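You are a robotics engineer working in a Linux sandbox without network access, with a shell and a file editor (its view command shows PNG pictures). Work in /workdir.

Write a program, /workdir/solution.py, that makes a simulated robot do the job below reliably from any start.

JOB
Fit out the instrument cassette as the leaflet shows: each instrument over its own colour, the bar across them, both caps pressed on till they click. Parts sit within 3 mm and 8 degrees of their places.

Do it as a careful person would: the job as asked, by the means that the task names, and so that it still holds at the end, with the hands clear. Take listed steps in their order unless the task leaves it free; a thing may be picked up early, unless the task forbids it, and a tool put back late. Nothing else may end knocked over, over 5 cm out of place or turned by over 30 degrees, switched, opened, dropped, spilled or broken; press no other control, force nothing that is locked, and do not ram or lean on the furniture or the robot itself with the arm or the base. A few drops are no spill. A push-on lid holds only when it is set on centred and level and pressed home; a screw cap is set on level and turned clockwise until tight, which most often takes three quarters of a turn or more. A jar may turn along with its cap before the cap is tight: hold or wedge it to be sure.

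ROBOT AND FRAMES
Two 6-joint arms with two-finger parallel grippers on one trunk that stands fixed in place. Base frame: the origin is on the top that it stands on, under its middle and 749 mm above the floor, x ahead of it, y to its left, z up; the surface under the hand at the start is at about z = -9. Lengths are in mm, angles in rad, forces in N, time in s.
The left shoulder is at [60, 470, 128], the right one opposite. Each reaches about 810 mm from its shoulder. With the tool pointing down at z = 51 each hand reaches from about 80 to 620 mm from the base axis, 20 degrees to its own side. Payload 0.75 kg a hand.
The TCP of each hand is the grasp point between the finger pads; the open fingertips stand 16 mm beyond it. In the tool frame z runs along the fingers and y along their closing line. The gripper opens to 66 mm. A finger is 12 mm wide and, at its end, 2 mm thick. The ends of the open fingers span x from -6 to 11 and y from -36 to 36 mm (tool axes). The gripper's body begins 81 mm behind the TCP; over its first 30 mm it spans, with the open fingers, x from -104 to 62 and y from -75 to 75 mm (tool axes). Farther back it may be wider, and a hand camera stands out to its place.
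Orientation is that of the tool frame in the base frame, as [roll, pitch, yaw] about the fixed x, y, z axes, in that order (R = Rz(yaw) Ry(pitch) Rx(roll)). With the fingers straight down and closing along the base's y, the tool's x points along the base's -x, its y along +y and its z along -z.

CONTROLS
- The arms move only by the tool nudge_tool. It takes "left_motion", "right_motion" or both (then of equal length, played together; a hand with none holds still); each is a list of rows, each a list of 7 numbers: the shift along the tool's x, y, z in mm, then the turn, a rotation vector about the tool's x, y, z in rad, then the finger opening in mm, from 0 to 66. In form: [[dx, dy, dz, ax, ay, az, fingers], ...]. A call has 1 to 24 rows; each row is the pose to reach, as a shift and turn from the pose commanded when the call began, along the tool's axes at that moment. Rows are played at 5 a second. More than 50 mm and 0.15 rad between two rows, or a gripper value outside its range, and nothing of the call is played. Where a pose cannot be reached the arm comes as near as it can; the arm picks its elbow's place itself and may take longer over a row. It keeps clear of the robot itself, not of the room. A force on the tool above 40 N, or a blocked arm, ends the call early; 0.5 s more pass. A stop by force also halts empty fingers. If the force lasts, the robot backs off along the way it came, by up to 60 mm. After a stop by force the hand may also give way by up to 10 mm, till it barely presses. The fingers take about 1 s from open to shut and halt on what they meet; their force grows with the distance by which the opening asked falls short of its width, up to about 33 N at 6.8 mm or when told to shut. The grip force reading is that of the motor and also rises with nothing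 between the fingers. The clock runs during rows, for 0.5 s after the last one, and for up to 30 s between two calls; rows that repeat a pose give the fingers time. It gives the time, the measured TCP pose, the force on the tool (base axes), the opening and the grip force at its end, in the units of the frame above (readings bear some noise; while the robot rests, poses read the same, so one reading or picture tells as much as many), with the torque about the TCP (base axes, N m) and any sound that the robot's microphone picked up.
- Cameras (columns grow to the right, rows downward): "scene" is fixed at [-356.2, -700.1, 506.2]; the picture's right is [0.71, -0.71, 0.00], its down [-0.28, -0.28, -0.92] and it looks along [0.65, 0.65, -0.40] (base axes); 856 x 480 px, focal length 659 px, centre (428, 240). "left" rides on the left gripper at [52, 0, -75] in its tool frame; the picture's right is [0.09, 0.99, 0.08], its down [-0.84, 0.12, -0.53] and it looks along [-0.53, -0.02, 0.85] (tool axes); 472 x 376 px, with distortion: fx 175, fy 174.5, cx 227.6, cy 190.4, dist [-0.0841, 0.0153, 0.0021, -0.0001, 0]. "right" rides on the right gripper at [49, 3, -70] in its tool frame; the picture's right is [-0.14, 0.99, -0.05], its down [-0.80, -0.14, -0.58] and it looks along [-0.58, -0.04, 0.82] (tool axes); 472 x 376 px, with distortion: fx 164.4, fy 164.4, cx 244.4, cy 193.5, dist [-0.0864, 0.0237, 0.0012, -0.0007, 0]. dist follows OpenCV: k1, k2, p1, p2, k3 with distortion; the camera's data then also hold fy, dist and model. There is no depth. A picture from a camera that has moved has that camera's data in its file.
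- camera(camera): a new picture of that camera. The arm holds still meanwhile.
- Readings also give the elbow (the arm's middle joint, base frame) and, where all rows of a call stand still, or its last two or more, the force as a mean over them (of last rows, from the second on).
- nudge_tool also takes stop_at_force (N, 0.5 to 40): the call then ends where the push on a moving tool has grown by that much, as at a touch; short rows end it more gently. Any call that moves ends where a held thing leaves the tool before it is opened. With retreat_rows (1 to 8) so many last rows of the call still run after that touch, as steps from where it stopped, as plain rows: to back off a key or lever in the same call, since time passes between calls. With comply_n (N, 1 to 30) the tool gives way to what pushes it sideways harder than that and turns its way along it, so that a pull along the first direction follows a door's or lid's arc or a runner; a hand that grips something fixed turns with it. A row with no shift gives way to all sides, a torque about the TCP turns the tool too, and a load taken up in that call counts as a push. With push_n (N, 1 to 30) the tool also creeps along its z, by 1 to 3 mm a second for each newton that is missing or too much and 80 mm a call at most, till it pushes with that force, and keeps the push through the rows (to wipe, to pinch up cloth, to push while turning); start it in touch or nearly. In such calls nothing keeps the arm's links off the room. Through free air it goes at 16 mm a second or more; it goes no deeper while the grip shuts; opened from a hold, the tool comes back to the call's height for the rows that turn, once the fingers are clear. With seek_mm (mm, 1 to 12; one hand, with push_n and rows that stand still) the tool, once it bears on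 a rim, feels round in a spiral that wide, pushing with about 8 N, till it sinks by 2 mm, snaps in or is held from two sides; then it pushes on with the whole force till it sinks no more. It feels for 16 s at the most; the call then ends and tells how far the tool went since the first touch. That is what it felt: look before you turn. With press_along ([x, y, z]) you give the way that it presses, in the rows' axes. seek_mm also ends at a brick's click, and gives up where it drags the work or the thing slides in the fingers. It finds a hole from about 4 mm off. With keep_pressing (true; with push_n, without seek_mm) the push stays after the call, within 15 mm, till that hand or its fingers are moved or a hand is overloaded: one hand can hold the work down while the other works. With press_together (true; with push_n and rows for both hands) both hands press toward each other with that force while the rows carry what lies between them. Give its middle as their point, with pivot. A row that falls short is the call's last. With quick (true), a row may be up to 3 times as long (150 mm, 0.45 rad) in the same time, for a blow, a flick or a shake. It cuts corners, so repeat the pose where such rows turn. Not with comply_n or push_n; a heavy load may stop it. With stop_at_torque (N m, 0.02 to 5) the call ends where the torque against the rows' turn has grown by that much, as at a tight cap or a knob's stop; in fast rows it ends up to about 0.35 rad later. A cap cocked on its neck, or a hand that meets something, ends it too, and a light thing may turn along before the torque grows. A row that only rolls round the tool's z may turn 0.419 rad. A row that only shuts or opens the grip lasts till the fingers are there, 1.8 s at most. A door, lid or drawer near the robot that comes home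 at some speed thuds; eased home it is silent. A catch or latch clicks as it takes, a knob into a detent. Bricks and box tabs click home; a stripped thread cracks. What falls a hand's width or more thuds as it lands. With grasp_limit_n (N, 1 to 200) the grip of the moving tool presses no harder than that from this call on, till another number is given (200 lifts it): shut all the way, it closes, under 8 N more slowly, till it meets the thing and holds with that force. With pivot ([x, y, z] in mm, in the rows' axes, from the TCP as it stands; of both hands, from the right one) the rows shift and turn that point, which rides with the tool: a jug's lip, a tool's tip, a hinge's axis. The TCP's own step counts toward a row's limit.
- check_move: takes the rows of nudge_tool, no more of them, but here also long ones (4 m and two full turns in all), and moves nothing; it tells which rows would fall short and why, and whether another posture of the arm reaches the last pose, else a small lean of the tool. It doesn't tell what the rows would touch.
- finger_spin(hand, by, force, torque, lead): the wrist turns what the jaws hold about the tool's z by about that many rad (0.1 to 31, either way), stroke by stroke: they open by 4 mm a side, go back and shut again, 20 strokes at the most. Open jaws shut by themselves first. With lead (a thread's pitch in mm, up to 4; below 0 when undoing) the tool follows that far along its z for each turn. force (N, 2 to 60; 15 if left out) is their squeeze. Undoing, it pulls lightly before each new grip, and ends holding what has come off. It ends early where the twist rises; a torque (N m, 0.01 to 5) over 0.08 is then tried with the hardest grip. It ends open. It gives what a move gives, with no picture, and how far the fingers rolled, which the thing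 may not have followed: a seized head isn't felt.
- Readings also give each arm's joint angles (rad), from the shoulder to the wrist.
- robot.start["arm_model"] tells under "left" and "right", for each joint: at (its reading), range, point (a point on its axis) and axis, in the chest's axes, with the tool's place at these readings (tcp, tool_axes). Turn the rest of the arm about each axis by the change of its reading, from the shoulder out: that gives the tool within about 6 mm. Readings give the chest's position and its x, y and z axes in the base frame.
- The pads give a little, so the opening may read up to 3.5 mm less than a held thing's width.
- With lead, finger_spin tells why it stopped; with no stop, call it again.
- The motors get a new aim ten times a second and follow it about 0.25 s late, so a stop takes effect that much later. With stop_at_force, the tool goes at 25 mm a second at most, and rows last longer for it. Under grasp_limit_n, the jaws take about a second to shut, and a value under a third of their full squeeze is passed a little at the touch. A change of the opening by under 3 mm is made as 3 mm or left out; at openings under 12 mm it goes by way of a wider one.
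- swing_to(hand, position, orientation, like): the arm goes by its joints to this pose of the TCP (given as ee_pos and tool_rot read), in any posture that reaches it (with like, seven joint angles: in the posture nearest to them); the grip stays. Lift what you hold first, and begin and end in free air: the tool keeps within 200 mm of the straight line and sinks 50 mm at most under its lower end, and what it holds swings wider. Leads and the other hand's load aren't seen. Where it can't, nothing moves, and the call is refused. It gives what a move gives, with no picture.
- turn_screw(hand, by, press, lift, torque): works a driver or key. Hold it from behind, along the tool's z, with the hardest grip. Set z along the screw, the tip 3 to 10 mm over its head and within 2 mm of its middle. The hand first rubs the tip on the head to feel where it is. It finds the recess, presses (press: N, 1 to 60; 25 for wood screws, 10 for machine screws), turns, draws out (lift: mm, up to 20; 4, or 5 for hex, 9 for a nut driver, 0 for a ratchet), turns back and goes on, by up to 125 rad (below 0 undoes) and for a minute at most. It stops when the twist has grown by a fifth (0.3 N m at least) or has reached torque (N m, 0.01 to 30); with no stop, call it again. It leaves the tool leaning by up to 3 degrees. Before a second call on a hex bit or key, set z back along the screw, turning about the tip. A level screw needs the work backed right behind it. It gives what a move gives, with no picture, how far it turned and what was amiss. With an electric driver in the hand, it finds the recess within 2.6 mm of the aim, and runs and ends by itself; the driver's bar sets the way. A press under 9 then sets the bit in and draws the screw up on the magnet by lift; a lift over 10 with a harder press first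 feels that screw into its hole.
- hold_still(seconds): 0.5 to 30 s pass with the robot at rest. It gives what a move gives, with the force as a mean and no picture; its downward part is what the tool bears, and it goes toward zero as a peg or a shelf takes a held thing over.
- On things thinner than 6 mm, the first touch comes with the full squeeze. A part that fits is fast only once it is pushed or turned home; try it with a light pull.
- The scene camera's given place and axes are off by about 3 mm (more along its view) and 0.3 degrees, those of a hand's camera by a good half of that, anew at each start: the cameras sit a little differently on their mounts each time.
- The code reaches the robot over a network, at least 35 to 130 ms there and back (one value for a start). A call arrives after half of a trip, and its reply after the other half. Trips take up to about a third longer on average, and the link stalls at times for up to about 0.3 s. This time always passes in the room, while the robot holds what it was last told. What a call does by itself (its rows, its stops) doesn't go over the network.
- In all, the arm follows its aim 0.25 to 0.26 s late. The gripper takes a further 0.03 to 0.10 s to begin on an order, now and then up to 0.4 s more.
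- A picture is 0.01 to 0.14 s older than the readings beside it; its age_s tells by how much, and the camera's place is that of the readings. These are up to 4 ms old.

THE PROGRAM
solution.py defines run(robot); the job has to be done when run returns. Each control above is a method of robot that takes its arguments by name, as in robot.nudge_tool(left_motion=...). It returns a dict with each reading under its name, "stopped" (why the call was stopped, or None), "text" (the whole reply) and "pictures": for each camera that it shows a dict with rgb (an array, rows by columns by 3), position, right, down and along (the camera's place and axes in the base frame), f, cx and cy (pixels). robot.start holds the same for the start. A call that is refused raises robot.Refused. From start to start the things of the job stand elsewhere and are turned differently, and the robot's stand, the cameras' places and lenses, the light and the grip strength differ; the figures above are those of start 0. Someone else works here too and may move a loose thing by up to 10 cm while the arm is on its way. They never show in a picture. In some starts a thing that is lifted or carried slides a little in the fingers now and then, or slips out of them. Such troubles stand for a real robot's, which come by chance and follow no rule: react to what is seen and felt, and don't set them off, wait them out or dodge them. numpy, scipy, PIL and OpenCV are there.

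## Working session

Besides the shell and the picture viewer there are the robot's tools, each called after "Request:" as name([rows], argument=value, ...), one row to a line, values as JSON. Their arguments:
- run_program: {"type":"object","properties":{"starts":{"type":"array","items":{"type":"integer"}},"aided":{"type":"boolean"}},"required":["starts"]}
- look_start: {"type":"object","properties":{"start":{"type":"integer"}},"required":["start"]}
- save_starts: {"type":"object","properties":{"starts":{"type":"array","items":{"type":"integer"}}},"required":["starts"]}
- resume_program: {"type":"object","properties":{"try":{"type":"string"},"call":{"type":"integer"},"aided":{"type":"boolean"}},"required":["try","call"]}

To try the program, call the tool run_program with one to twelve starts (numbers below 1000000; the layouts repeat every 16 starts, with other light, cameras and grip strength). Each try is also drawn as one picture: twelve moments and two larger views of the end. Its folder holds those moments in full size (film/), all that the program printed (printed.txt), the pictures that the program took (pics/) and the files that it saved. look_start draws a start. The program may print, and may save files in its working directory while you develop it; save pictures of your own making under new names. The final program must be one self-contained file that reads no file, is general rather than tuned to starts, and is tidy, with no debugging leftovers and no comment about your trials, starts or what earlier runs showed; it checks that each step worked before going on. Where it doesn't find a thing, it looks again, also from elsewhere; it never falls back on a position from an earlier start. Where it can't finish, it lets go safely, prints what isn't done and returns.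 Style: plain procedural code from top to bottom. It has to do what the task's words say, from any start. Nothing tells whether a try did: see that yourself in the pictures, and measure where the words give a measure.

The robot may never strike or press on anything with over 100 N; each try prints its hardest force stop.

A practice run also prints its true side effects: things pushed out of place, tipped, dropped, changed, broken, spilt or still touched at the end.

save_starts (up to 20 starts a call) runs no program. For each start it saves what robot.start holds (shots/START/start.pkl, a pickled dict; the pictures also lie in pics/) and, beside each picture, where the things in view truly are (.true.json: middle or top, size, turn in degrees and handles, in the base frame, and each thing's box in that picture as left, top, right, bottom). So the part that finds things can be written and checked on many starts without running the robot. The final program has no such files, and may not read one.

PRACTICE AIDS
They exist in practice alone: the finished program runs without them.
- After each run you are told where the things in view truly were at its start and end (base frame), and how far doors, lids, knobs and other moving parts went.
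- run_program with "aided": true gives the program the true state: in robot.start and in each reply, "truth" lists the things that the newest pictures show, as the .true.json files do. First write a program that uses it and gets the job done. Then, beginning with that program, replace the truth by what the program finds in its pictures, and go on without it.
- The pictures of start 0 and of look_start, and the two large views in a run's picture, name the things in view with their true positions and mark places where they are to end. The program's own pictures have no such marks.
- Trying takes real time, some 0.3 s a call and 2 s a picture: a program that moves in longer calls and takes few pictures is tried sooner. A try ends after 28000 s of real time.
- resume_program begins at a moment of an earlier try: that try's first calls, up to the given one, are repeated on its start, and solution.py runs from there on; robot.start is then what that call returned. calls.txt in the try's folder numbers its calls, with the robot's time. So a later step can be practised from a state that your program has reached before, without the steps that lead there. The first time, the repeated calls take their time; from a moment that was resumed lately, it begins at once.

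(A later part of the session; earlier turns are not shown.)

```bash
cd /workdir && cat src/30_camera.py src/40_cassette.py src/50_obstacles.py
```

```text
# ---------------------------------------------------------------- pictures

def camera_pose(picture, errors, table):
    hand = picture["hand"]
    return (arm_base(hand, errors, table) @ forward_kinematics(hand, picture["joints"] + errors[:6])
            @ ARMS[hand]["mount"] @ pose(errors[6:9], errors[9:12]))


def stated_pose(picture):
    axes = np.column_stack([picture["right"], picture["down"], picture["along"]])
    return pose(picture["position"], turn_of(axes))


def look(hand):
    """A picture from a hand's camera, with the camera's true pose as its "view"."""
    arm = ARMS[hand]
    reply = WORLD["robot"].camera(camera=hand)
    picture = dict(reply["pictures"][hand], hand=hand, width=WORLD["reply"][hand + "_gripper_width"])
    picture["joints"] = inverse_kinematics(hand, stated_pose(picture) @ inverse(arm["mount"]))
    picture["view"] = camera_pose(picture, arm["errors"], WORLD["table"])
    picture["tool"] = tool_pose(hand, picture["joints"])
    picture["id"] = sum(e[0] == "pic" for e in LOG)  #DBG
    LOG.append(("pic", dict(picture), reply.get("truth")))  #DBG
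    picture["free"] = free_of_fingers(picture)
    picture["colour"] = balanced(picture)
    return picture


def project(picture, points):
    """Pixels of points given in the camera's frame; far outside where they are not in view."""
    depth = np.maximum(points[..., 2], 1e-3)
    x, y = points[..., 0] / depth, points[..., 1] / depth
    r2 = np.minimum(x * x + y * y, 9)
    k1, k2, p1, p2, k3 = picture["dist"]
    gain = 1 + r2 * (k1 + r2 * (k2 + r2 * k3))
    column = picture["f"] * (x * gain + 2 * p1 * x * y + p2 * (r2 + 2 * x * x)) + picture["cx"]
    row = picture["fy"] * (y * gain + p1 * (r2 + 2 * y * y) + 2 * p2 * x * y) + picture["cy"]
    return np.where(r2[..., None] < 9, np.stack([column, row], -1) - 0.5, -1e4)


def rays(picture, pixels):
    """Directions of pixels in the camera's frame, scaled to a depth of 1."""
    lens = np.array([[picture["f"], 0, picture["cx"] - 0.5],
                     [0, picture["fy"], picture["cy"] - 0.5], [0, 0, 1]])
    flat = cv2.undistortPointsIter(np.asarray(pixels, float).reshape(-1, 1, 2), lens,
                                   np.array(picture["dist"], float), None, None, (3, 30, 1e-6))
    return np.c_[flat[:, 0], np.ones(len(flat))]


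def sample(image, pixels, outside=0):
    pixels = pixels.astype(np.float32)
    return cv2.remap(image, pixels[..., 0], pixels[..., 1], cv2.INTER_CUBIC, borderValue=outside)


def free_of_fingers(picture):
    """An image that is 1 where the fingers leave the view free."""
    free = np.pad(np.ones(np.subtract(picture["rgb"].shape[:2], 4), np.float32), 2)
    to_camera = inverse(picture["view"]) @ picture["tool"]
    for side in (-1, 1):
        sections = [[(x, side * (picture["width"] / 2 + y), z) for x in (x0, x1) for y in (y0, y1)]
                    for z, x0, x1, y0, y1 in FINGER]
        for front, back in zip(sections, sections[1:]):
            pixels = project(picture, apply(to_camera, front + back))
            hull = cv2.convexHull(np.int32(16 * pixels[pixels[:, 0] > -1e3]))
            cv2.fillConvexPoly(free, hull, 0, shift=4)
    free[int(picture["cy"] + 0.6 * picture["fy"]):] = 0
    return cv2.erode(free, np.ones((3, 3)))


def balanced(picture):
    """The picture's colours, scaled so that the grey that fills most of it is (1, 1, 1)."""
    rgb = picture["rgb"].astype(np.float32) + 1
    pixels = rgb[picture["free"] > 0][::7]
    light = pixels.mean(1)
    grey = (light > 0.6 * np.percentile(light, 80)) & (np.ptp(pixels, axis=1) < 0.4 * light)
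    pixels, light = (pixels[grey], light[grey]) if grey.any() else (pixels, light)
    return rgb / (np.median(pixels / light[:, None], axis=0) * np.median(light))


# ---------------------------------------------------------------- the cassette

def find_holes(picture, view):
    """Small dark round spots, as points on the cassette's floor seen from view in its frame."""
    reach = np.arange(-170, 170, 0.5)
    xs, ys = view[0, 3] + 60 * view[0, 2] + reach, view[1, 3] + 60 * view[1, 2] + reach
    floor = np.dstack(np.meshgrid(xs, ys, 0))
    grey = np.log(picture["rgb"].mean(2, dtype=np.float32) + 8)
    flat = sample(grey, project(picture, apply(inverse(view), floor)))
    spots = cv2.GaussianBlur(flat, (0, 0), 3.6) - cv2.GaussianBlur(flat, (0, 0), 1.8)
    peaks = (spots == cv2.dilate(spots, np.ones((7, 7)))) & (spots > 0.015) & (flat > 3)
    j, i = np.add(np.nonzero(peaks[1:-1, 1:-1]), 1)
    xx = spots[j, i + 1] + spots[j, i - 1] - 2 * spots[j, i] - 1e-9
    yy = spots[j + 1, i] + spots[j - 1, i] - 2 * spots[j, i] - 1e-9
    xy = (spots[j + 1, i + 1] + spots[j - 1, i - 1] - spots[j + 1, i - 1] - spots[j - 1, i + 1]) / 4
    holes = np.c_[xs[i] - (spots[j, i + 1] - spots[j, i - 1]) / (4 * xx),
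                  ys[j] - (spots[j + 1, i] - spots[j - 1, i]) / (4 * yy)]
    return holes[xx * yy - xy ** 2 > 0.22 * (xx + yy) ** 2]


def hole_kinds(cells):
    """For cells of the grid: 1 where a hole lies open, -1 where none shows, else 0."""
    x, y = np.moveaxis(FIRST_HOLE + cells * HOLE_PITCH, -1, 0)
    y, by_slots = abs(y), abs(x - SLOTS[3]) < 95
    covered = (abs(y - 41) < 3) | ((y > 51) & (abs((x - SLOTS[0] + 13) % 26 - 13) < 9))
    outside = np.any((cells < 0) | (cells >= HOLE_COUNT), axis=-1)
    none = outside | (by_slots & covered) | ((x > 92) & (abs(y - 14) < 3))
    return np.where(none, -1, ~(by_slots & (y > 44)))


def count_off(picture, view, cells):
    """The whole number of cells by which a grid fit is off, going by holes and colour patches."""
    scale = WORLD["scale"]
    shifts = np.array(list(itertools.product(range(-30, 31), range(-22, 23))))
    doubt = (hole_kinds(cells + shifts[:, None]) < 0).sum(1) + 4 * length(shifts) ** 0.25
    likely = np.argsort(doubt)[:60]
    edges = np.array([(1, -0.5), (1, 0.5), (-1, -0.5), (-1, 0.5), (-0.5, 1), (0.5, 1), (-0.5, -1), (0.5, -1)])
    middles = np.array(list(itertools.product(SLOTS, (-PATCH_ROW, PATCH_ROW))))
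    light = []
    for margin in (-2.5, 2.5):
        spots = (middles[:, None] + edges * np.add((10.5, 15.5), margin)).reshape(-1, 2)
        spots = np.pad(spots - shifts[likely, None] * HOLE_PITCH, ((0, 0), (0, 0), (0, 1))) * scale
        light.append(sample(picture["rgb"].min(2), project(picture, apply(inverse(view), spots))))
    doubt = doubt[likely] - 0.5 * (light[1] > 1.3 * light[0] + 8).sum(1)
    picture["votes"] = shifts[likely[doubt.argmin()]], np.sort(doubt)[:2].round(), len(cells)  #DBG
    return shifts[likely[doubt.argmin()]]


def locate_cassette(picture, rough=False):
    """The camera's pose in the cassette's frame, from the grid of holes in its floor, or None.

    Unless rough, the camera's height and tilt are trusted and few holes suffice.
    """
    pitch, first = HOLE_PITCH * WORLD["scale"], FIRST_HOLE * WORLD["scale"]
    view = inverse(WORLD["cassette"]) @ picture["view"]
    holes = find_holes(picture, view)
    if len(holes) < 30:
        return None
    sight = apply(inverse(view), np.c_[holes, np.zeros(len(holes))])
    sight /= sight[:, 2:]
    crowd = cKDTree(holes).query_ball_point(holes, 15, return_length=True)
    seed = holes[np.argmax(np.minimum(crowd, 12) - length(holes - view[:2, 3]) / 40)]
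    distance = length(holes - seed)

    # Turn, size and phase of the grid around the seed.
    radius = 20 if rough else 70
    near = (holes - seed)[distance < radius] @ (1, 1j)
    zooms = np.arange(0.8, 1.25, 0.02) if rough else [1]
    tries = np.outer(zooms, np.exp(1j * np.arange(-0.75, 0.75, 0.4 / radius))).ravel()
    turned = np.outer(tries, near)
    waves = np.exp(2j * np.pi * np.dstack([turned.real, turned.imag]) / pitch).mean(1)
    best = abs(waves).sum(1).argmax()
    onto = first + pitch * np.round((seed - first) / pitch) - pitch * np.angle(waves[best]) / (2 * np.pi)
    view = pose((*-seed, 0)) @ view
    view[:3, 3] *= abs(tries[best])
    view = pose((*onto, 0), (0, 0, np.angle(tries[best]))) @ view

    # Fit the pose to ever more holes, then count off which holes they are.
    spread = [9, 9, 30, 0.1, 0.1, 0.1] if rough else [3, 3, 0.3, 0.001, 0.001, 0.03]
    for limit in (20, 30, 45, 70, 110, 400, None) if rough else (70, 400, None):
        down = sight @ view[:3, :3].T
        cells = (view[:2, 3] - down[:, :2] * view[2, 3] / down[:, 2:] - first) / pitch
        on_grid = length(cells - cells.round()) < (0.2 if limit else 0.1)
        cells = cells.round()
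        if limit:
            on_grid &= distance < limit
        else:
            shift = count_off(picture, view, cells[on_grid])
            view, cells = pose((*shift * pitch, 0)) @ view, cells + shift
            on_grid &= hole_kinds(cells) > 0
        if on_grid.sum() < (6 if limit else 80 if rough else 30):
            return None
        grid = np.c_[first + pitch * cells[on_grid], np.zeros(on_grid.sum())] - view[:3, 3]

        def misfit(x):
            seen = apply(inverse(pose(x[:3], x[3:])), grid) @ view[:3, :3]
            return (seen[:, :2] / seen[:, 2:] - sight[on_grid, :2]).ravel() * picture["f"] / 0.1

        x = solve(misfit, spread, rounds=2 if limit else 4)
        view = pose(view[:3, 3] + x[:3], x[3:]) @ pose(-view[:3, 3]) @ view
    picture["fit"] = [on_grid.sum()]  #DBG
    return view


def fit_errors(pictures):
    """Explain the cassette's pose in all these pictures; return each picture's misfit."""
    cassette, count = WORLD["cassette"], len(ARM_ERRORS)

    def unpack(x):
        errors = dict(zip(SIDES, x[5:].reshape(2, count)))
        return cassette @ pose((x[0], x[1], 0), (0, 0, x[2])), x[3], 1 + x[4], errors

    def misfit(x):
        place, table, scale, errors = unpack(x)
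        rows = []
        for picture in pictures:
            view = inverse(place) @ camera_pose(picture, errors[picture["hand"]], table)
            turn = view[:3, :3] @ picture["located"][:3, :3].T
            rows += [(view[:3, 3] - picture["located"][:3, 3] * scale) / 0.2,
                     turn[(2, 0, 1), (1, 2, 0)] / 0.0007]
        return np.ravel(rows)

    start = np.r_[0, 0, 0, WORLD["table"], WORLD["scale"] - 1, ARMS["left"]["errors"], ARMS["right"]["errors"]]
    x = solve(misfit, np.r_[300, 300, 1, 15, 0.04, ARM_ERRORS, ARM_ERRORS], 4, start)
    WORLD["cassette"], WORLD["table"], WORLD["scale"], errors = unpack(x)
    for hand in SIDES:
        ARMS[hand]["errors"] = errors[hand]
    return abs(misfit(x)).reshape(-1, 6).max(1)


def drawn_in(hand, tool):
    """The pose, moved toward the shoulder as far as is needed to reach it."""
    toward = (shoulder(hand) - tool[:3, 3]) * (1, 1, 0)
    for share in np.arange(0, 0.6, 0.02):
        if reachable(hand, pose(toward * share) @ tool, margin=0.12):
            break
    return pose(toward * share) @ tool


def sight_cassette(hand, tool, pictures):
    """Look at the cassette from a tool pose and improve the calibration with what is seen."""
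    follow(hand, [drawn_in(hand, tool)])
    picture = look(hand)
    view = locate_cassette(picture, rough=True)
    if view is None:
        note("no cassette", picture["id"])  #DBG
        return False
    view[:3, 3] /= WORLD["scale"]
    pictures.append(dict(picture, located=view))
    m = fit_errors(pictures)
    note("cal", picture["id"], picture["votes"], picture["fit"][0], m.max(), m[-1], WORLD["scale"], WORLD["table"])  #DBG
    return True


def calibrate():
    """Find the cassette and, from views of it all round, the errors of both arms."""
    # Aim along and across the cassette, lean ahead and to the hand's side, yaw, distance.
    views = [(60, 0, 0, 0.1, 0, 100), (70, -30, -0.45, 0, 1.5, 90), (10, 0, -0.25, 0.5, 3.1, 110),
             (90, -40, 0.2, 0.1, 3.1, 85), (90, -30, -0.1, -0.3, 1.5, 85),
             (40, 20, -0.4, 0.3, 0, 85), (-30, 0, -0.2, 0.55, -1.5, 130), (90, 10, 0, 0, -1.5, 80)]
    pictures = []
    for hand, side in SIDES.items():
        for x, y in ((300, 80), (300, 200), (300, -40), (200, 120), (390, 120)):
            if sight_cassette(hand, pointing_down((x, y * side + 50 * (side < 0), 120)), pictures):
                break
        else:
            raise RuntimeError("the cassette was not found")
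        for along, across, ahead, aside, yaw, distance in views:
            aim = apply(WORLD["cassette"], (-along * side, across, 0))
            tool = pointing_down(aim, -yaw * side, (ahead, aside * side)) @ pose((-15, 0, -distance))
            sight_cassette(hand, tool, pictures)
        follow(hand, [drawn_in(hand, raised(tool_pose(hand), 70))])
        park(hand)
    misfits = fit_errors(pictures)
    note("misfits", misfits, WORLD["cassette"][:3, 3], np.degrees(yaw_of(WORLD["cassette"])))  #DBG
    for h in SIDES: note(h, ARMS[h]["errors"] * np.where(ARM_ERRORS < 1, 1000, 1))  #DBG
    LOG.append(("cal", [(p["id"], p["located"]) for p in pictures], {k: v for k, v in WORLD.items() if k not in ("robot", "reply")}, {h: dict(a) for h, a in ARMS.items()}))  #DBG
    return pictures


def slot_colours(pictures):
    """The instruments in the order of the colour patches that these pictures of the cassette show."""
    patches = np.array([[(x, y, 0) for x in SLOTS] for y in (-PATCH_ROW, PATCH_ROW)])
    colours = []
    for picture in pictures:
        pixels = project(picture, apply(inverse(picture["located"]), patches))
        colours.append(np.where(sample(picture["free"], pixels)[..., None] > 0.9, sample(picture["colour"], pixels), np.nan))
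    colours = np.nanmedian(np.vstack(colours), axis=0, keepdims=True)
    hue, saturation, value = cv2.cvtColor(colours, cv2.COLOR_RGB2HSV)[0].T
    note("patches", hue, saturation, value)  #DBG
    match = [(kind != "black") * saturation * value ** 0.5 * np.cos(np.radians(hue - np.mean(KINDS[kind].hues)))
             for kind in INSTRUMENTS]
    return [INSTRUMENTS[i] for i in linear_sum_assignment(np.transpose(match), maximize=True)[1]]


# ---------------------------------------------------------------- obstacles

def stereo_points(first, second):
    """World points of the corners that two pictures from nearby places share."""
    greys = [cv2.cvtColor(picture["rgb"], cv2.COLOR_RGB2GRAY) for picture in (first, second)]
    corners = cv2.goodFeaturesToTrack(greys[0], 900, 0.01, 4)
    if corners is None:
        return np.zeros((0, 3))
    origin, ray = first["view"][:3, 3], rays(first, corners) @ first["view"][:3, :3].T
    guess = project(second, apply(inverse(second["view"]), origin + 330 * ray)).astype(np.float32)
    tracked, found, _ = cv2.calcOpticalFlowPyrLK(*greys, corners, guess[:, None].copy(), winSize=(11, 11),
                                                 maxLevel=2, flags=cv2.OPTFLOW_USE_INITIAL_FLOW)
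    other = rays(second, tracked) @ second["view"][:3, :3].T
    across = np.cross(ray, other)
    depth = (np.cross(second["view"][:3, 3] - origin, other) * across).sum(1) / (length(across) ** 2 + 1e-12)
    points = origin + ray * depth[:, None]
    miss = length(project(second, apply(inverse(second["view"]), points)) - tracked[:, 0])
    return points[(found[:, 0] > 0) & (miss < 0.6) & (depth > 140) & (depth < 600)]


def find_leaflets(points):
    """The leaning sheets among these points, each as the corners of a wedge that holds it."""
    points = points[(points[:, 2] > 45) & (points[:, 2] < 330) & (points[:, 0] > 380)]
    chance, wedges = np.random.default_rng(0), []
    while len(points) >= 25:
        terms, sheet = np.c_[np.ones(len(points)), points[:, 1:]], np.zeros(len(points), bool)
        for _ in range(400):
            three = chance.choice(len(points), 3, replace=False)
            plane = np.linalg.lstsq(terms[three], points[three, 0], rcond=None)[0]
            on = abs(terms @ plane - points[:, 0]) < 10
            ys = np.sort(points[on, 1])
            gaps = ys[:-1][np.diff(ys) > 70] + 1
            on &= np.searchsorted(gaps, points[:, 1]) == np.searchsorted(gaps, points[three[0], 1])
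            if abs(plane[1]) < 0.8 and -0.1 < plane[2] < 1 and on.sum() > sheet.sum():
                sheet = on
        if sheet.sum() < 25:
            break
        plane = np.linalg.lstsq(terms[sheet], points[sheet, 0], rcond=None)[0]
        ends = points[sheet, 1].min() - 25, points[sheet, 1].max() + 25
        wedges.append([(plane @ (1, y, z) + back, y, z) for y in ends for z in (0, 300) for back in (0, 300)])
        note("leaflet", sheet.sum(), len(points), plane, np.array(ends), points[sheet, 2].max())  #DBG
        points = points[(points[:, 1] < ends[0]) | (points[:, 1] > ends[1])]
    return wedges


def look_ahead(hand):
    """Stereo points of what stands behind the work area on this hand's side."""
    side, pictures = SIDES[hand], []
    for y in (-25, -55):
        follow(hand, [pointing_down((360, y + 210 * side, 190), lean=(-1.05, 0))])
        pictures.append(look(hand))
    park(hand)
    return stereo_points(*pictures)


def fixtures():
    """The leaflets, the robot's pole and the bases of its arms, each as corners of a hull."""
    ring = np.exp(2j * np.pi * (np.arange(8) + 0.5) / 8)
    columns = [(0, 62, 150), (0, 35, 700)]
    columns += [(complex(*shoulder(hand)[:2]), *size) for hand in SIDES for size in ((106, 20), (72, 190))]
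    return WORLD["leaflets"] + [[(c.real, c.imag, z) for c in centre + radius * ring for z in (0, top)]
                                for centre, radius, top in columns]


def rack_rails(parts):
    """The two rails on which the instruments lie side by side, each as corners of a box."""
    places = [part["place"] for part in parts if part["kind"] in INSTRUMENTS]
    if len(places) < 3:
        return []
    middles = np.array([place[:3, 3] for place in places])
    rack = min(places, key=lambda place: abs(apply(inverse(place), middles)[:, 0]).sum())
    across = apply(inverse(rack), middles)[:, 1]
    size, middle = (14, np.ptp(across) + 40, 9.5), (across.min() + across.max()) / 2
    return [apply(rack, box(size, (x * WORLD["scale"], middle, 0))) for x in (-40, 40)]


def cassette_box(size, shift=(0, 0, -FLOOR_HEIGHT)):
    return apply(WORLD["cassette"], box(size, shift) * WORLD["scale"])


def note_obstacles(but=None):
    """Note the faces of all that the hand must miss, and how much extra room each one needs."""
    hulls = [extent(part["kind"], part["place"]) for part in WORLD["parts"] if part is not but]
    hulls += WORLD["rails"]
    hulls += [cassette_box(size, (x, 0, 0)) for x in POSTS for size in ((12, 12, BAR_SEAT), (8, 8, POST_TOP))]
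    hulls += [cassette_box((5, 179, 23), (141.5 * side, 0, 0)) for side in (-1, 1)]
    hulls += [cassette_box((288, 5, 23), (0, 87 * side, 0)) for side in (-1, 1)]
    WORLD["obstacles"] = [(ConvexHull(hull), room) for group, room in ((hulls, 0), (fixtures(), 7)) for hull in group]


@functools.lru_cache(maxsize=None)
def hand_points(opening):
    """Points on the fingers and on the body of the hand, in its tool frame."""
    fingers = []
    for z in (*range(16, -30, -5), -38, -52, -68):
        x0, x1, y0, y1 = (np.interp(-z, -FINGER[:, 0], column) for column in FINGER.T[1:])
        fingers += [(x, side * (opening / 2 + y), z)
                    for side in (-1, 1) for x in (x0, 0, x1) for y in (y0, y1)]
    body = [point for spans in HAND_BODY
            for point in itertools.product(*(np.linspace(a, b, 2 + (b - a) // 45) for a, b in spans))]
    return np.array(fingers), np.array(body)


def clearance(hand, tool, opening, load=()):
    """The room, up to 15 mm, that is left round the hand and the points of a load in it."""
    fingers, body = (apply(tool, points) for points in hand_points(round(opening)))
    waist, lift = joints_for(hand, tool)[:2]
    elbow = apply(pose(shoulder(hand), (0, 0, waist)) @ pose(turn=(0, lift, 0)), [(-22, -30, 320), (-22, 30, 320)])
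    points = np.vstack([fingers, body, apply(tool, np.reshape(load, (-1, 3)))])
    room = min(15, body[:, 2].min() - 20)

    # The walls ahead and to the left stand some way beyond all that lay on the table.
    away = np.vstack([points, elbow])[:, None, :2] - WORLD["indoors"]
    room = min(room, (56 - away - 0.14 * abs(away[..., ::-1])).max(1).min())
    low, high = points.min(0) - 25, points.max(0) + 25
    for hull, extra in WORLD["obstacles"]:
        if np.all(hull.min_bound < high) and np.all(hull.max_bound > low):
            room = min(room, (points @ hull.equations[:, :3].T + hull.equations[:, 3]).max(1).min() - extra)
    return room


def keel(kind):
    """Points along the middle of a part's underside, from end to end."""
    return np.outer(np.linspace(-0.5, 0.5, 12), (KINDS[kind].size[0] * WORLD["scale"], 0, 0))


def travel(hand, goal, opening=None):
    """Go from a pose clear of the table to another, by the plainest way that is free."""
    start, width = tool_pose(hand), WORLD["reply"][hand + "_gripper_width"]
    load, routes = ARMS[hand]["load"], []
    load = apply(load["held"], keel(load["part"]["kind"])) if load else ()
    for height in (0, 110, 160):
        ends = [drawn_in(hand, raised(end, max(height - end[2, 3], 0))) for end in (start, goal)]
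        middle = (ends[0][:3, 3] + ends[1][:3, 3]) / 2
        detours = [[drawn_in(hand, pose((x, min(middle[1], 380), middle[2]) - end[:3, 3]) @ end) for end in ends] for x in (330, 250)]
        routes += [ends[:1] + detour + ends[1:] if height else detour for detour in [[]] + detours]
    rooms = []
    for route in routes:
        knots = [joints_for(hand, tool) for tool in (start, *route, goal)]
        steps = [q for a, b in zip(knots, knots[1:]) for q in np.linspace(a, b, 2 + int(length((a - b) * (9, 9, 9, 4, 4, 3))))]
        room = [clearance(hand, tool_pose(hand, q), max(width, opening or 0), load) for q in steps]
        rooms.append(min(room) if all(reachable(hand, tool, 0.02) for tool in route) else -np.inf)
        if rooms[-1] > min(8, room[0] - 2, room[-1] - 2):
            break
    if len(rooms) > 1 or rooms[0] < 8: note("travel", np.array(rooms))  #DBG
    follow(hand, routes[np.argmax(rooms)] + [goal], opening)
```

```bash
cd /workdir && cat src/55_outline.py src/60_parts.py src/65_plan.py
```

```text
# ---------------------------------------------------------------- measuring a part

def circle(radius, x=0, z=0):
    ring = radius * np.exp(2j * np.pi * np.arange(24) / 24)
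    return np.c_[x + ring.real, ring.imag, np.full(24, z)]


def shape_of(kind):
    """The corners of a part's convex pieces, and those of the rims that show on its top."""
    size, rims = KINDS[kind].size, []
    if kind in INSTRUMENTS:
        sections = (-54, 2.5), (-47, 5.5), (47, 5.5), (54, 2.5)
        solids = [np.vstack([circle(radius, 5.5, x)[:, ::-1] for x, radius in sections])]
    elif kind == "comb":
        teeth = [(x, 13, 8) for x in TEETH] + [(x, 7.8, 3) for x in (-88.4, 88.4)]
        solids = [box((*size[:2], 9.3))] + [
            np.vstack([box((foot, size[1], 17), (x, 0, 0)), box((top, *size[1:]), (x, 0, 0))])
            for x, foot, top in teeth]
    elif kind == "pot":
        solids, rims = [np.vstack([circle(14, z=0.5), circle(14, z=32)])], [circle(11.5, z=size[2])]
    elif kind == "cap":
        solids, rims = [np.vstack([circle(9.8), circle(9.6, z=size[2])])], [circle(9.5, z=size[2])]
    elif kind == "dispenser":
        solids, rims = [box(size)], [box(size)[1::2], circle(7.5, z=size[2])]
    else:
        solids, rims = [box(size)], [circle(4.3, x, size[2]) for x in (-104, 104) if kind == "bar"]
    return [[corners * WORLD["scale"] for corners in group] for group in (solids, rims)]


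def outline(kind, place, eye):
    """Points on a part's edges as seen from eye, the edges' directions, and which are on rims."""
    def shadow(points):
        offsets = apply(place, points) - eye
        return offsets[:, :2] @ (1, 1j) * (place[2, 3] - eye[2]) / np.minimum(offsets[:, 2], -1)

    solids, rims = shape_of(kind)
    rims = [rim for rim in rims if apply(inverse(place), eye)[2] > rim[0, 2] + 30]
    borders, points, directions = [], [], []
    for corners in solids + rims:
        flat = shadow(corners)
        border = corners[cv2.convexHull(np.float32([flat.real, flat.imag]).T, returnPoints=False)[:, 0]]
        sides = np.roll(border, -1, axis=0) - border
        starts = np.r_[0, np.cumsum(abs(shadow(border + sides) - shadow(border)))]
        spots = np.interp(np.arange(0.7, starts[-1], max(1.5, starts[-1] / 400)), starts, range(len(starts)))
        index = spots.astype(int)
        directions.append(sides[index] / length(sides[index])[:, None])
        points.append(border[index] + sides[index] * (spots - index)[:, None])
        borders.append(shadow(border))
    on_rim = np.concatenate([np.full(len(group), i >= len(solids)) for i, group in enumerate(points)])
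    points, directions = np.vstack(points), np.vstack(directions)
    outside = shadow(points) - 0.8j * np.exp(1j * np.angle(shadow(points + directions) - shadow(points)))
    shows = np.ones(len(points), bool)
    for border in borders[:len(solids)]:
        shows &= np.any(((outside[:, None] - border) * (np.roll(border, -1) - border).conj()).imag < 0, axis=1)
    shows |= on_rim
    return points[shows], directions[shows], on_rim[shows]


def find_edges(picture, kind, place, reach, floor):
    """For the points on a part's edges that are in view above floor, the best match in reach."""
    to_camera = inverse(picture["view"]) @ place
    points, directions, on_rim = outline(kind, place, picture["view"][:3, 3])
    pixels = project(picture, apply(to_camera, points))
    normals = (project(picture, apply(to_camera, points + 0.1 * directions)) - pixels)[:, ::-1] * (-1, 1)
    normals /= length(normals)[:, None] + 1e-9
    span = np.maximum(reach * picture["f"] / length(apply(to_camera, points)), 1.5)[:, None]
    steps = np.arange(-np.ceil(span.max()) - 1.5, np.ceil(span.max()) + 2, 0.5)
    lines = pixels[:, None] + normals[:, None] * steps[:, None]
    colours, free = sample(picture["colour"], lines), sample(picture["free"], lines) > 0.9

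    # Coloured parts stand out in a known way. At rims and round white parts any change counts.
    profile, shades = colours @ KINDS[kind].contrast, np.log(np.maximum(colours, 0) + 0.2) @ SHADES
    any_change = on_rim[:, None] | (kind in WHITE)
    drop = np.where(any_change, length(shades[:, :-3] - shades[:, 3:]), profile[:, :-3] - profile[:, 3:])
    drop, steps = drop * (free[:, :-3] & free[:, 3:]), steps[:-3] + 0.75
    best = (drop / (1 + (steps / span) ** 4))[:, 1:-1].argmax(1) + 1
    before, peak, after = (drop[np.arange(len(best)), best + i] for i in (-1, 0, 1))
    offsets = steps[best] + np.clip(0.25 * (after - before) / (abs(2 * peak - before - after) + 1e-9), -0.5, 0.5)
    seen = np.all(free[:, len(steps) // 2 - 1:len(steps) // 2 + 4], axis=1) & (points[:, 2] > floor)
    seen &= ~on_rim | (reach <= 3)
    return {"picture": picture, "points": points[seen], "normals": normals[seen], "strength": peak[seen],
            "pixels": (pixels + normals * offsets[:, None])[seen], "at_end": abs(directions[seen, 0]) < 0.95}


def fit_part(pictures, kind, place, spread, reaches=(6, 3, 1.5), frame=None, floor=-1):
    """Fit a part's pose, free by spread about a frame (its own by default), to its edges.

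    Returns the pose and its support: the share of the edges in view that show sharply.
    """
    frame = place if frame is None else frame
    offset, x = inverse(frame) @ place, np.zeros(7)
    for reach in reaches:
        edges = [find_edges(picture, kind, place, reach, floor) for picture in pictures]
        weights = np.clip(np.concatenate([edge["strength"] for edge in edges]) / SHARP_EDGE, 0.01, 1)
        if len(weights) < 12:
            return place, 0

        def misfit(x):
            moved, misses = frame @ pose(x[:3], x[3:6]) @ offset, []
            for edge in edges:
                pixels = project(edge["picture"], apply(inverse(edge["picture"]["view"]) @ moved, edge["points"]))
                misses.append(((pixels - edge["pixels"]) * edge["normals"]).sum(1) + x[6])
            return np.concatenate(misses) * weights / 0.4

        x = solve(misfit, np.r_[spread, 0.1] + 1e-6, 3, x)
        place = frame @ pose(x[:3], x[3:6]) @ offset
    sharp = weights ** 2 * (abs(misfit(x)) < 2.2 * weights)
    at_end = np.concatenate([edge["at_end"] for edge in edges])
    WORLD["edges"] = edges, x, misfit(x)  #DBG
    return place, np.mean([sharp[group].sum() / (group.sum() + 1) for group in (at_end, ~at_end)])


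# ---------------------------------------------------------------- finding the parts

def likeness(colours, kind):
    """How much each of these balanced colours looks like a kind of part, from 0 to 1."""
    hue, saturation, value = cv2.split(cv2.cvtColor(np.maximum(colours, 0), cv2.COLOR_RGB2HSV))
    _, hues, saturations, values, _ = KINDS[kind]
    hue = (hue - np.mean(hues) + 180) % 360 + np.mean(hues) - 180
    misses = ((hue - np.clip(hue, *hues)) * np.maximum(saturation, 0.15) / 3,
              (saturation - np.clip(saturation, *saturations)) / (0.02 + 0.12 * np.clip(saturation, *saturations)),
              (value / np.clip(value + 1e-3, *values) - 1) / 0.15)
    return np.exp(-sum(miss ** 2 for miss in misses)).astype(np.float32)


def overhead_views(pictures, grid):
    """For each picture, its colours at the points of a grid and how well it sees them."""
    views = []
    for picture in pictures:
        pixels = project(picture, apply(inverse(picture["view"]), grid))
        away = picture["view"][:3, 3] - grid
        weight = (sample(picture["free"], pixels) > 0.9) * (away[..., 2] / length(away)) ** 5
        views.append((sample(picture["colour"], pixels), weight))
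    return views


def extent(kind, place, margin=0):
    """The corners of a box round a part, an instrument's tips included."""
    size = (158, 15, 11) if kind in INSTRUMENTS else np.add(KINDS[kind].size, (0, 0, 13 * (kind == "bur holder")))
    return apply(place, box(np.multiply(size, WORLD["scale"]) + 2 * margin, (0, 0, -margin)))


def best_matches(alike, clutter, size):
    """Score, cell and yaw of the best spots that are alike over this size and clear around it."""
    cells = np.argwhere(alike - 0.8 * cv2.GaussianBlur(clutter, (0, 0), size[1] / 2) > 0.25)[:, ::-1]
    cells = np.r_[cells[::1 + len(cells) // 6000], [(0, 0)]]
    along, (end, side) = np.linspace(-1, 1, 12), size[:2] / 2 + 7
    middle = along * (size[0] / 2 - size[1] / 4)
    lines = np.r_[middle + 1j * (size[1] / 2 - 3.5) * (-1) ** np.arange(12),
                  middle + 1j * side, middle - 1j * side, 2j * along + end, 2j * along - end] / MAP_CELL
    yaws, scores = np.arange(0, np.pi, 6 / size[0]), []
    for probes in np.outer(np.exp(1j * yaws), lines):
        probes = cells[:, None] + np.c_[probes.real, probes.imag]
        around = sample(clutter, probes[:, 12:]).reshape(-1, 2, 2, 12).mean(3).max(2)
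        scores.append(sample(alike, probes[:, :12]).mean(1) - around @ (0.6, 0.2))
    yaws, scores, matches = yaws[np.argmax(scores, axis=0)], np.max(scores, axis=0), []
    while scores.max() > 0.15 and len(matches) < 6:
        best = scores.argmax()
        matches.append((scores[best], cells[best], yaws[best]))
        away = (cells - cells[best]) @ (1, 1j) * np.exp(-1j * yaws[best]) * MAP_CELL
        scores[(abs(away.real) < end) & (abs(away.imag) < side)] = 0
    return matches


def spot_parts(pictures, kinds, low, high, taken):
    """Kind and pose of those of these parts that show between two corners, off the taken hulls."""
    xs, ys = (np.arange(a, b, MAP_CELL) for a, b in zip(low, high))
    views = {z: overhead_views(pictures, np.dstack(np.meshgrid(xs, ys, z))) for z in (11, 21)}
    vacant, found = np.ones((len(ys), len(xs)), np.float32), []
    for kind in sorted(kinds, key=list(KINDS).index):
        for hull in taken:
            cv2.fillConvexPoly(vacant, cv2.convexHull(np.int32((np.array(hull)[:, :2] - low) / MAP_CELL)), 0)
        size = np.multiply(KINDS[kind].size, WORLD["scale"])
        foot = RACK_HEIGHT * WORLD["scale"] * (kind in INSTRUMENTS)
        colours, weights = zip(*views[11 if foot + size[2] < 22 else 21])
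        shares = np.float32(weights / (sum(weights) + 0.02))
        clutter = alike = sum(likeness(c, kind) * share for c, share in zip(colours, shares))
        if kind in ("bar", "dispenser", "cap"):
            gaudy = sum((np.ptp(c, axis=2) > 0.3 * c.max(2)) * share for c, share in zip(colours, shares))
            clutter = np.maximum(alike, 1.3 * gaudy)
        candidates, neighbours = [], [place[:3, 3] for other, place in found if other in INSTRUMENTS]
        for score, (i, j), yaw in best_matches(alike * vacant, clutter, size):
            place = pose((xs[i], ys[j], foot), (0, 0, yaw))
            best = [k for k in np.argsort(-shares[:, j, i])[:3] if shares[k, j, i] > 0]
            place = best_fit([pictures[best[0]]], kind, nearby(kind, place), freedom(kind))[0]
            fits = [fit_part([pictures[k]], kind, place, freedom(kind)) for k in best]
            support = np.average([fit[1] for fit in fits], weights=shares[best, j, i])
            if kind == "black" and neighbours:
                support *= 1 - 0.3 * (length(np.array(neighbours) - place[:3, 3]).min() > 150)
            candidates.append((score ** 0.5 * support, max(fits, key=lambda fit: fit[1])[0]))
        score, place = max(candidates, key=lambda candidate: candidate[0], default=(0, None))
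        note("spot", kind, *["%.2f@%d,%d" % (c[0], *c[1][:2, 3]) for c in sorted(candidates, key=lambda c: -c[0])[:3]])  #DBG
        if score > 0.45:
            found.append((kind, right_way_round(pictures, kind, place) if kind in INSTRUMENTS else place))
            taken = [extent(kind, place, 4)]
    return found


def nearby(kind, place):
    """Poses round a rough one, close enough together for a fit to start from."""
    if KINDS[kind].size[0] > 100:
        return [place @ pose((x, 0, 0)) for x in (0, -12, 12, -25, 25)]
    yaws = (0,) if kind in ROUND else (0, 0.5, -0.5)
    return [place @ pose((x, y, 0), (0, 0, yaw)) for x, y in ((0, 0), (6, 0), (-6, 0), (0, 6), (0, -6)) for yaw in yaws]


def best_fit(pictures, kind, guesses, spread):
    """The best pose and its support among fits that start from these guesses."""
    best = guesses[0], 0
    for guess in guesses:
        best = max(best, fit_part(pictures, kind, guess, spread), key=lambda fit: fit[1])
        if best[1] > 0.88:
            break
    return best


def freedom(kind):
    """How far the shift and turn of a part that lies at rest may differ from a rough guess."""
    if kind in INSTRUMENTS:
        return 10, 10, 0.1, 0, 0.003, 0.2
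    return 10, 10, 0.05, 0, 0, 0.2 * (kind not in ROUND)


def right_way_round(pictures, kind, place):
    """An instrument's pose, turned end for end if its steel tips show that it lies that way."""
    if kind == "red":
        tips = 72 + 6 * np.exp(1j * np.r_[0.7:2.4:10j, -0.7:-2.4:10j])
    else:
        bends = TIPS.get(kind, BENT_TIP)
        tips = np.concatenate([np.linspace(a, b, 8) for a, b in zip(bends, bends[1:])])
        tips = np.r_[tips, -tips.conj()]
    plane = np.dstack(np.meshgrid(np.arange(-90, 90, 0.5), np.arange(-16, 16, 0.5), 5.5)) * WORLD["scale"]
    spots = 2 * (np.outer((1, -1), tips) + 90 + 16j)
    votes = np.zeros(2)
    for picture in pictures:
        pixels = project(picture, apply(inverse(picture["view"]) @ place, plane))
        light = np.log(np.maximum(sample(picture["colour"], pixels).mean(2), 0) + 0.2)
        lines = abs(light - cv2.GaussianBlur(light, (0, 0), 3))
        seen = cv2.erode(sample(picture["free"], pixels), np.ones((15, 15))) > 0.9
        votes += sample((np.minimum(lines, 0.15) - 0.015) * seen, np.dstack([spots.real, spots.imag])).mean(1)
    note("way", kind, 100 * votes)  #DBG
    return place @ pose(turn=(0, 0, np.pi * votes.argmax()))


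# ---------------------------------------------------------------- planning

def grips_of(kind):
    """Ways to hold a part: cost, fingertips' place on it, yaw of the hand, width held."""
    size, ways = np.multiply(KINDS[kind].size, WORLD["scale"]), (0, np.pi)
    if kind in INSTRUMENTS:
        return [(abs(x) / 30, (x, 0, -2.5), yaw, size[1]) for x in (0, -12, 12, -23, 23) for yaw in ways]
    if kind == "comb":
        return [(abs(x * np.cos(yaw) + 20) / 50, (x * WORLD["scale"], 0, 8), yaw, size[1]) for x in TEETH for yaw in ways]
    if kind == "bar":
        return [(abs(x - 40) / 25, (-x * np.cos(yaw), 0, 2), yaw, size[1]) for x in (40, 60, 80, 0, -50) for yaw in ways]
    if kind == "bur holder":
        return [(1.5 * (i % 2), (0, 0, 12), i * np.pi / 2, size[1 - i % 2]) for i in range(4)]
    count, height = {"dispenser": (4, 12), "pot": (12, 13), "cap": (12, 3)}[kind]
    return [(0, (0, 0, height), 2 * np.pi * i / count, size[1]) for i in range(count)]


def turned_copies(kind, place):
    """The poses in which a part looks the same as in this one."""
    count = 1 if kind in INSTRUMENTS else {"dispenser": 4, "pot": 12, "cap": 12}.get(kind, 2)
    return [place @ pose(turn=(0, 0, 2 * np.pi * i / count)) for i in range(count)]


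def overlook(hand, part, tool):
    """A pose like this one of the tool, from which its camera takes in the whole part."""
    centred, size = pose(part["place"][:3, 3] + (0, 0, 10) - tool[:3, 3]) @ tool, KINDS[part["kind"]].size[0]
    return drawn_in(hand, centred @ pose((0.25 * size - 20, 0, -90 - 0.3 * size)))


def strain(hand, tool, opening):
    """The cost of being near joint limits or obstacles at a pose and above it; inf if too near."""
    joints = np.array([joints_for(hand, raised(tool, height)) for height in (0, 60)])
    margin = np.minimum(joints - JOINT_LOW, JOINT_HIGH - joints).min()
    if margin < 0.07:
        return np.inf
    room = min(clearance(hand, raised(tool, height), opening) for height in (0, 30))
    if room < -4:
        return np.inf
    return 6 * max(0, 0.35 - margin) + 0.15 * max(0, 8 - room) + 2 * max(0, 1.5 - room)


def robot_agrees(hand, poses, opening):
    """Whether the robot, which keeps clear of its own body, would go through these poses."""
    knots = [joints_for(hand, tool) for tool in poses]
    path = [*np.linspace(ARMS[hand]["command"], knots[0], 6)[1:], *knots[1:]]
    reply = WORLD["robot"].check_move(**rows_for(hand, path, opening))
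    if reply.get(hand + " hand would fall short"): note("refused", reply["text"][:120])  #DBG
    return not reply.get(hand + " hand would fall short")


def pick_options(part, hands):
    """All ways to come at a part, the plainest first.

    A part that is not a rod tips to follow fingers that lean sideways, and so sits askew in them.
    """
    options, rod = [], part["kind"] in INSTRUMENTS
    for (cost, spot, yaw, width), pitch, lean in itertools.product(grips_of(part["kind"]), PITCHES, LEANS):
        tips = pointing_down(np.add(spot, (0, 0, 5 * abs(pitch))), yaw)
        back = pose(turn=(0, pitch, 0)) @ pose((0, 0, -TCP_TO_TIP))
        pivot = 8 if rod else 0
        leaning = raised(tips, 0.4 * width * abs(lean) * (not rod)) @ pose((0, 0, -pivot), (lean, 0, 0)) @ pose((0, 0, pivot)) @ back
        cost += 5 * pitch ** 2 + 1.5 * max(0, -pitch) + 5 * abs(lean)
        options += [{"hand": hand, "cost": cost, "pick": part["place"] @ leaning, "width": width,
                     "grip": leaning if rod else tips @ back, "askew": lean != 0 and not rod} for hand in hands]
    return sorted(options, key=lambda option: option["cost"])


def plan_move(part, places, hands=tuple(SIDES), askew=False, ask=True):
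    """The best way for one hand to take a part to one of these poses, or None."""
    best, targets = {"cost": np.inf}, [copy for place in places for copy in turned_copies(part["kind"], place)]
    for option in pick_options(part, hands):
        hand, width = option["hand"], option["width"]
        if option["cost"] > best["cost"] - 0.3:
            break
        if option["askew"] and not askew:
            continue
        cost = option["cost"] + strain(hand, option["pick"], width + PICK_GAP)
        if cost > best["cost"] - 0.05 or cost == np.inf:
            continue
        costs = [cost + strain(hand, target @ option["grip"], width + RELEASE_GAP) for target in targets]
        if min(costs) < best["cost"] - 0.05 and (
                not ask or robot_agrees(hand, [raised(option["pick"], 60), option["pick"]], width + PICK_GAP)):
            best = dict(option, cost=min(costs), target=targets[np.argmin(costs)])
    return best if "hand" in best else None
```

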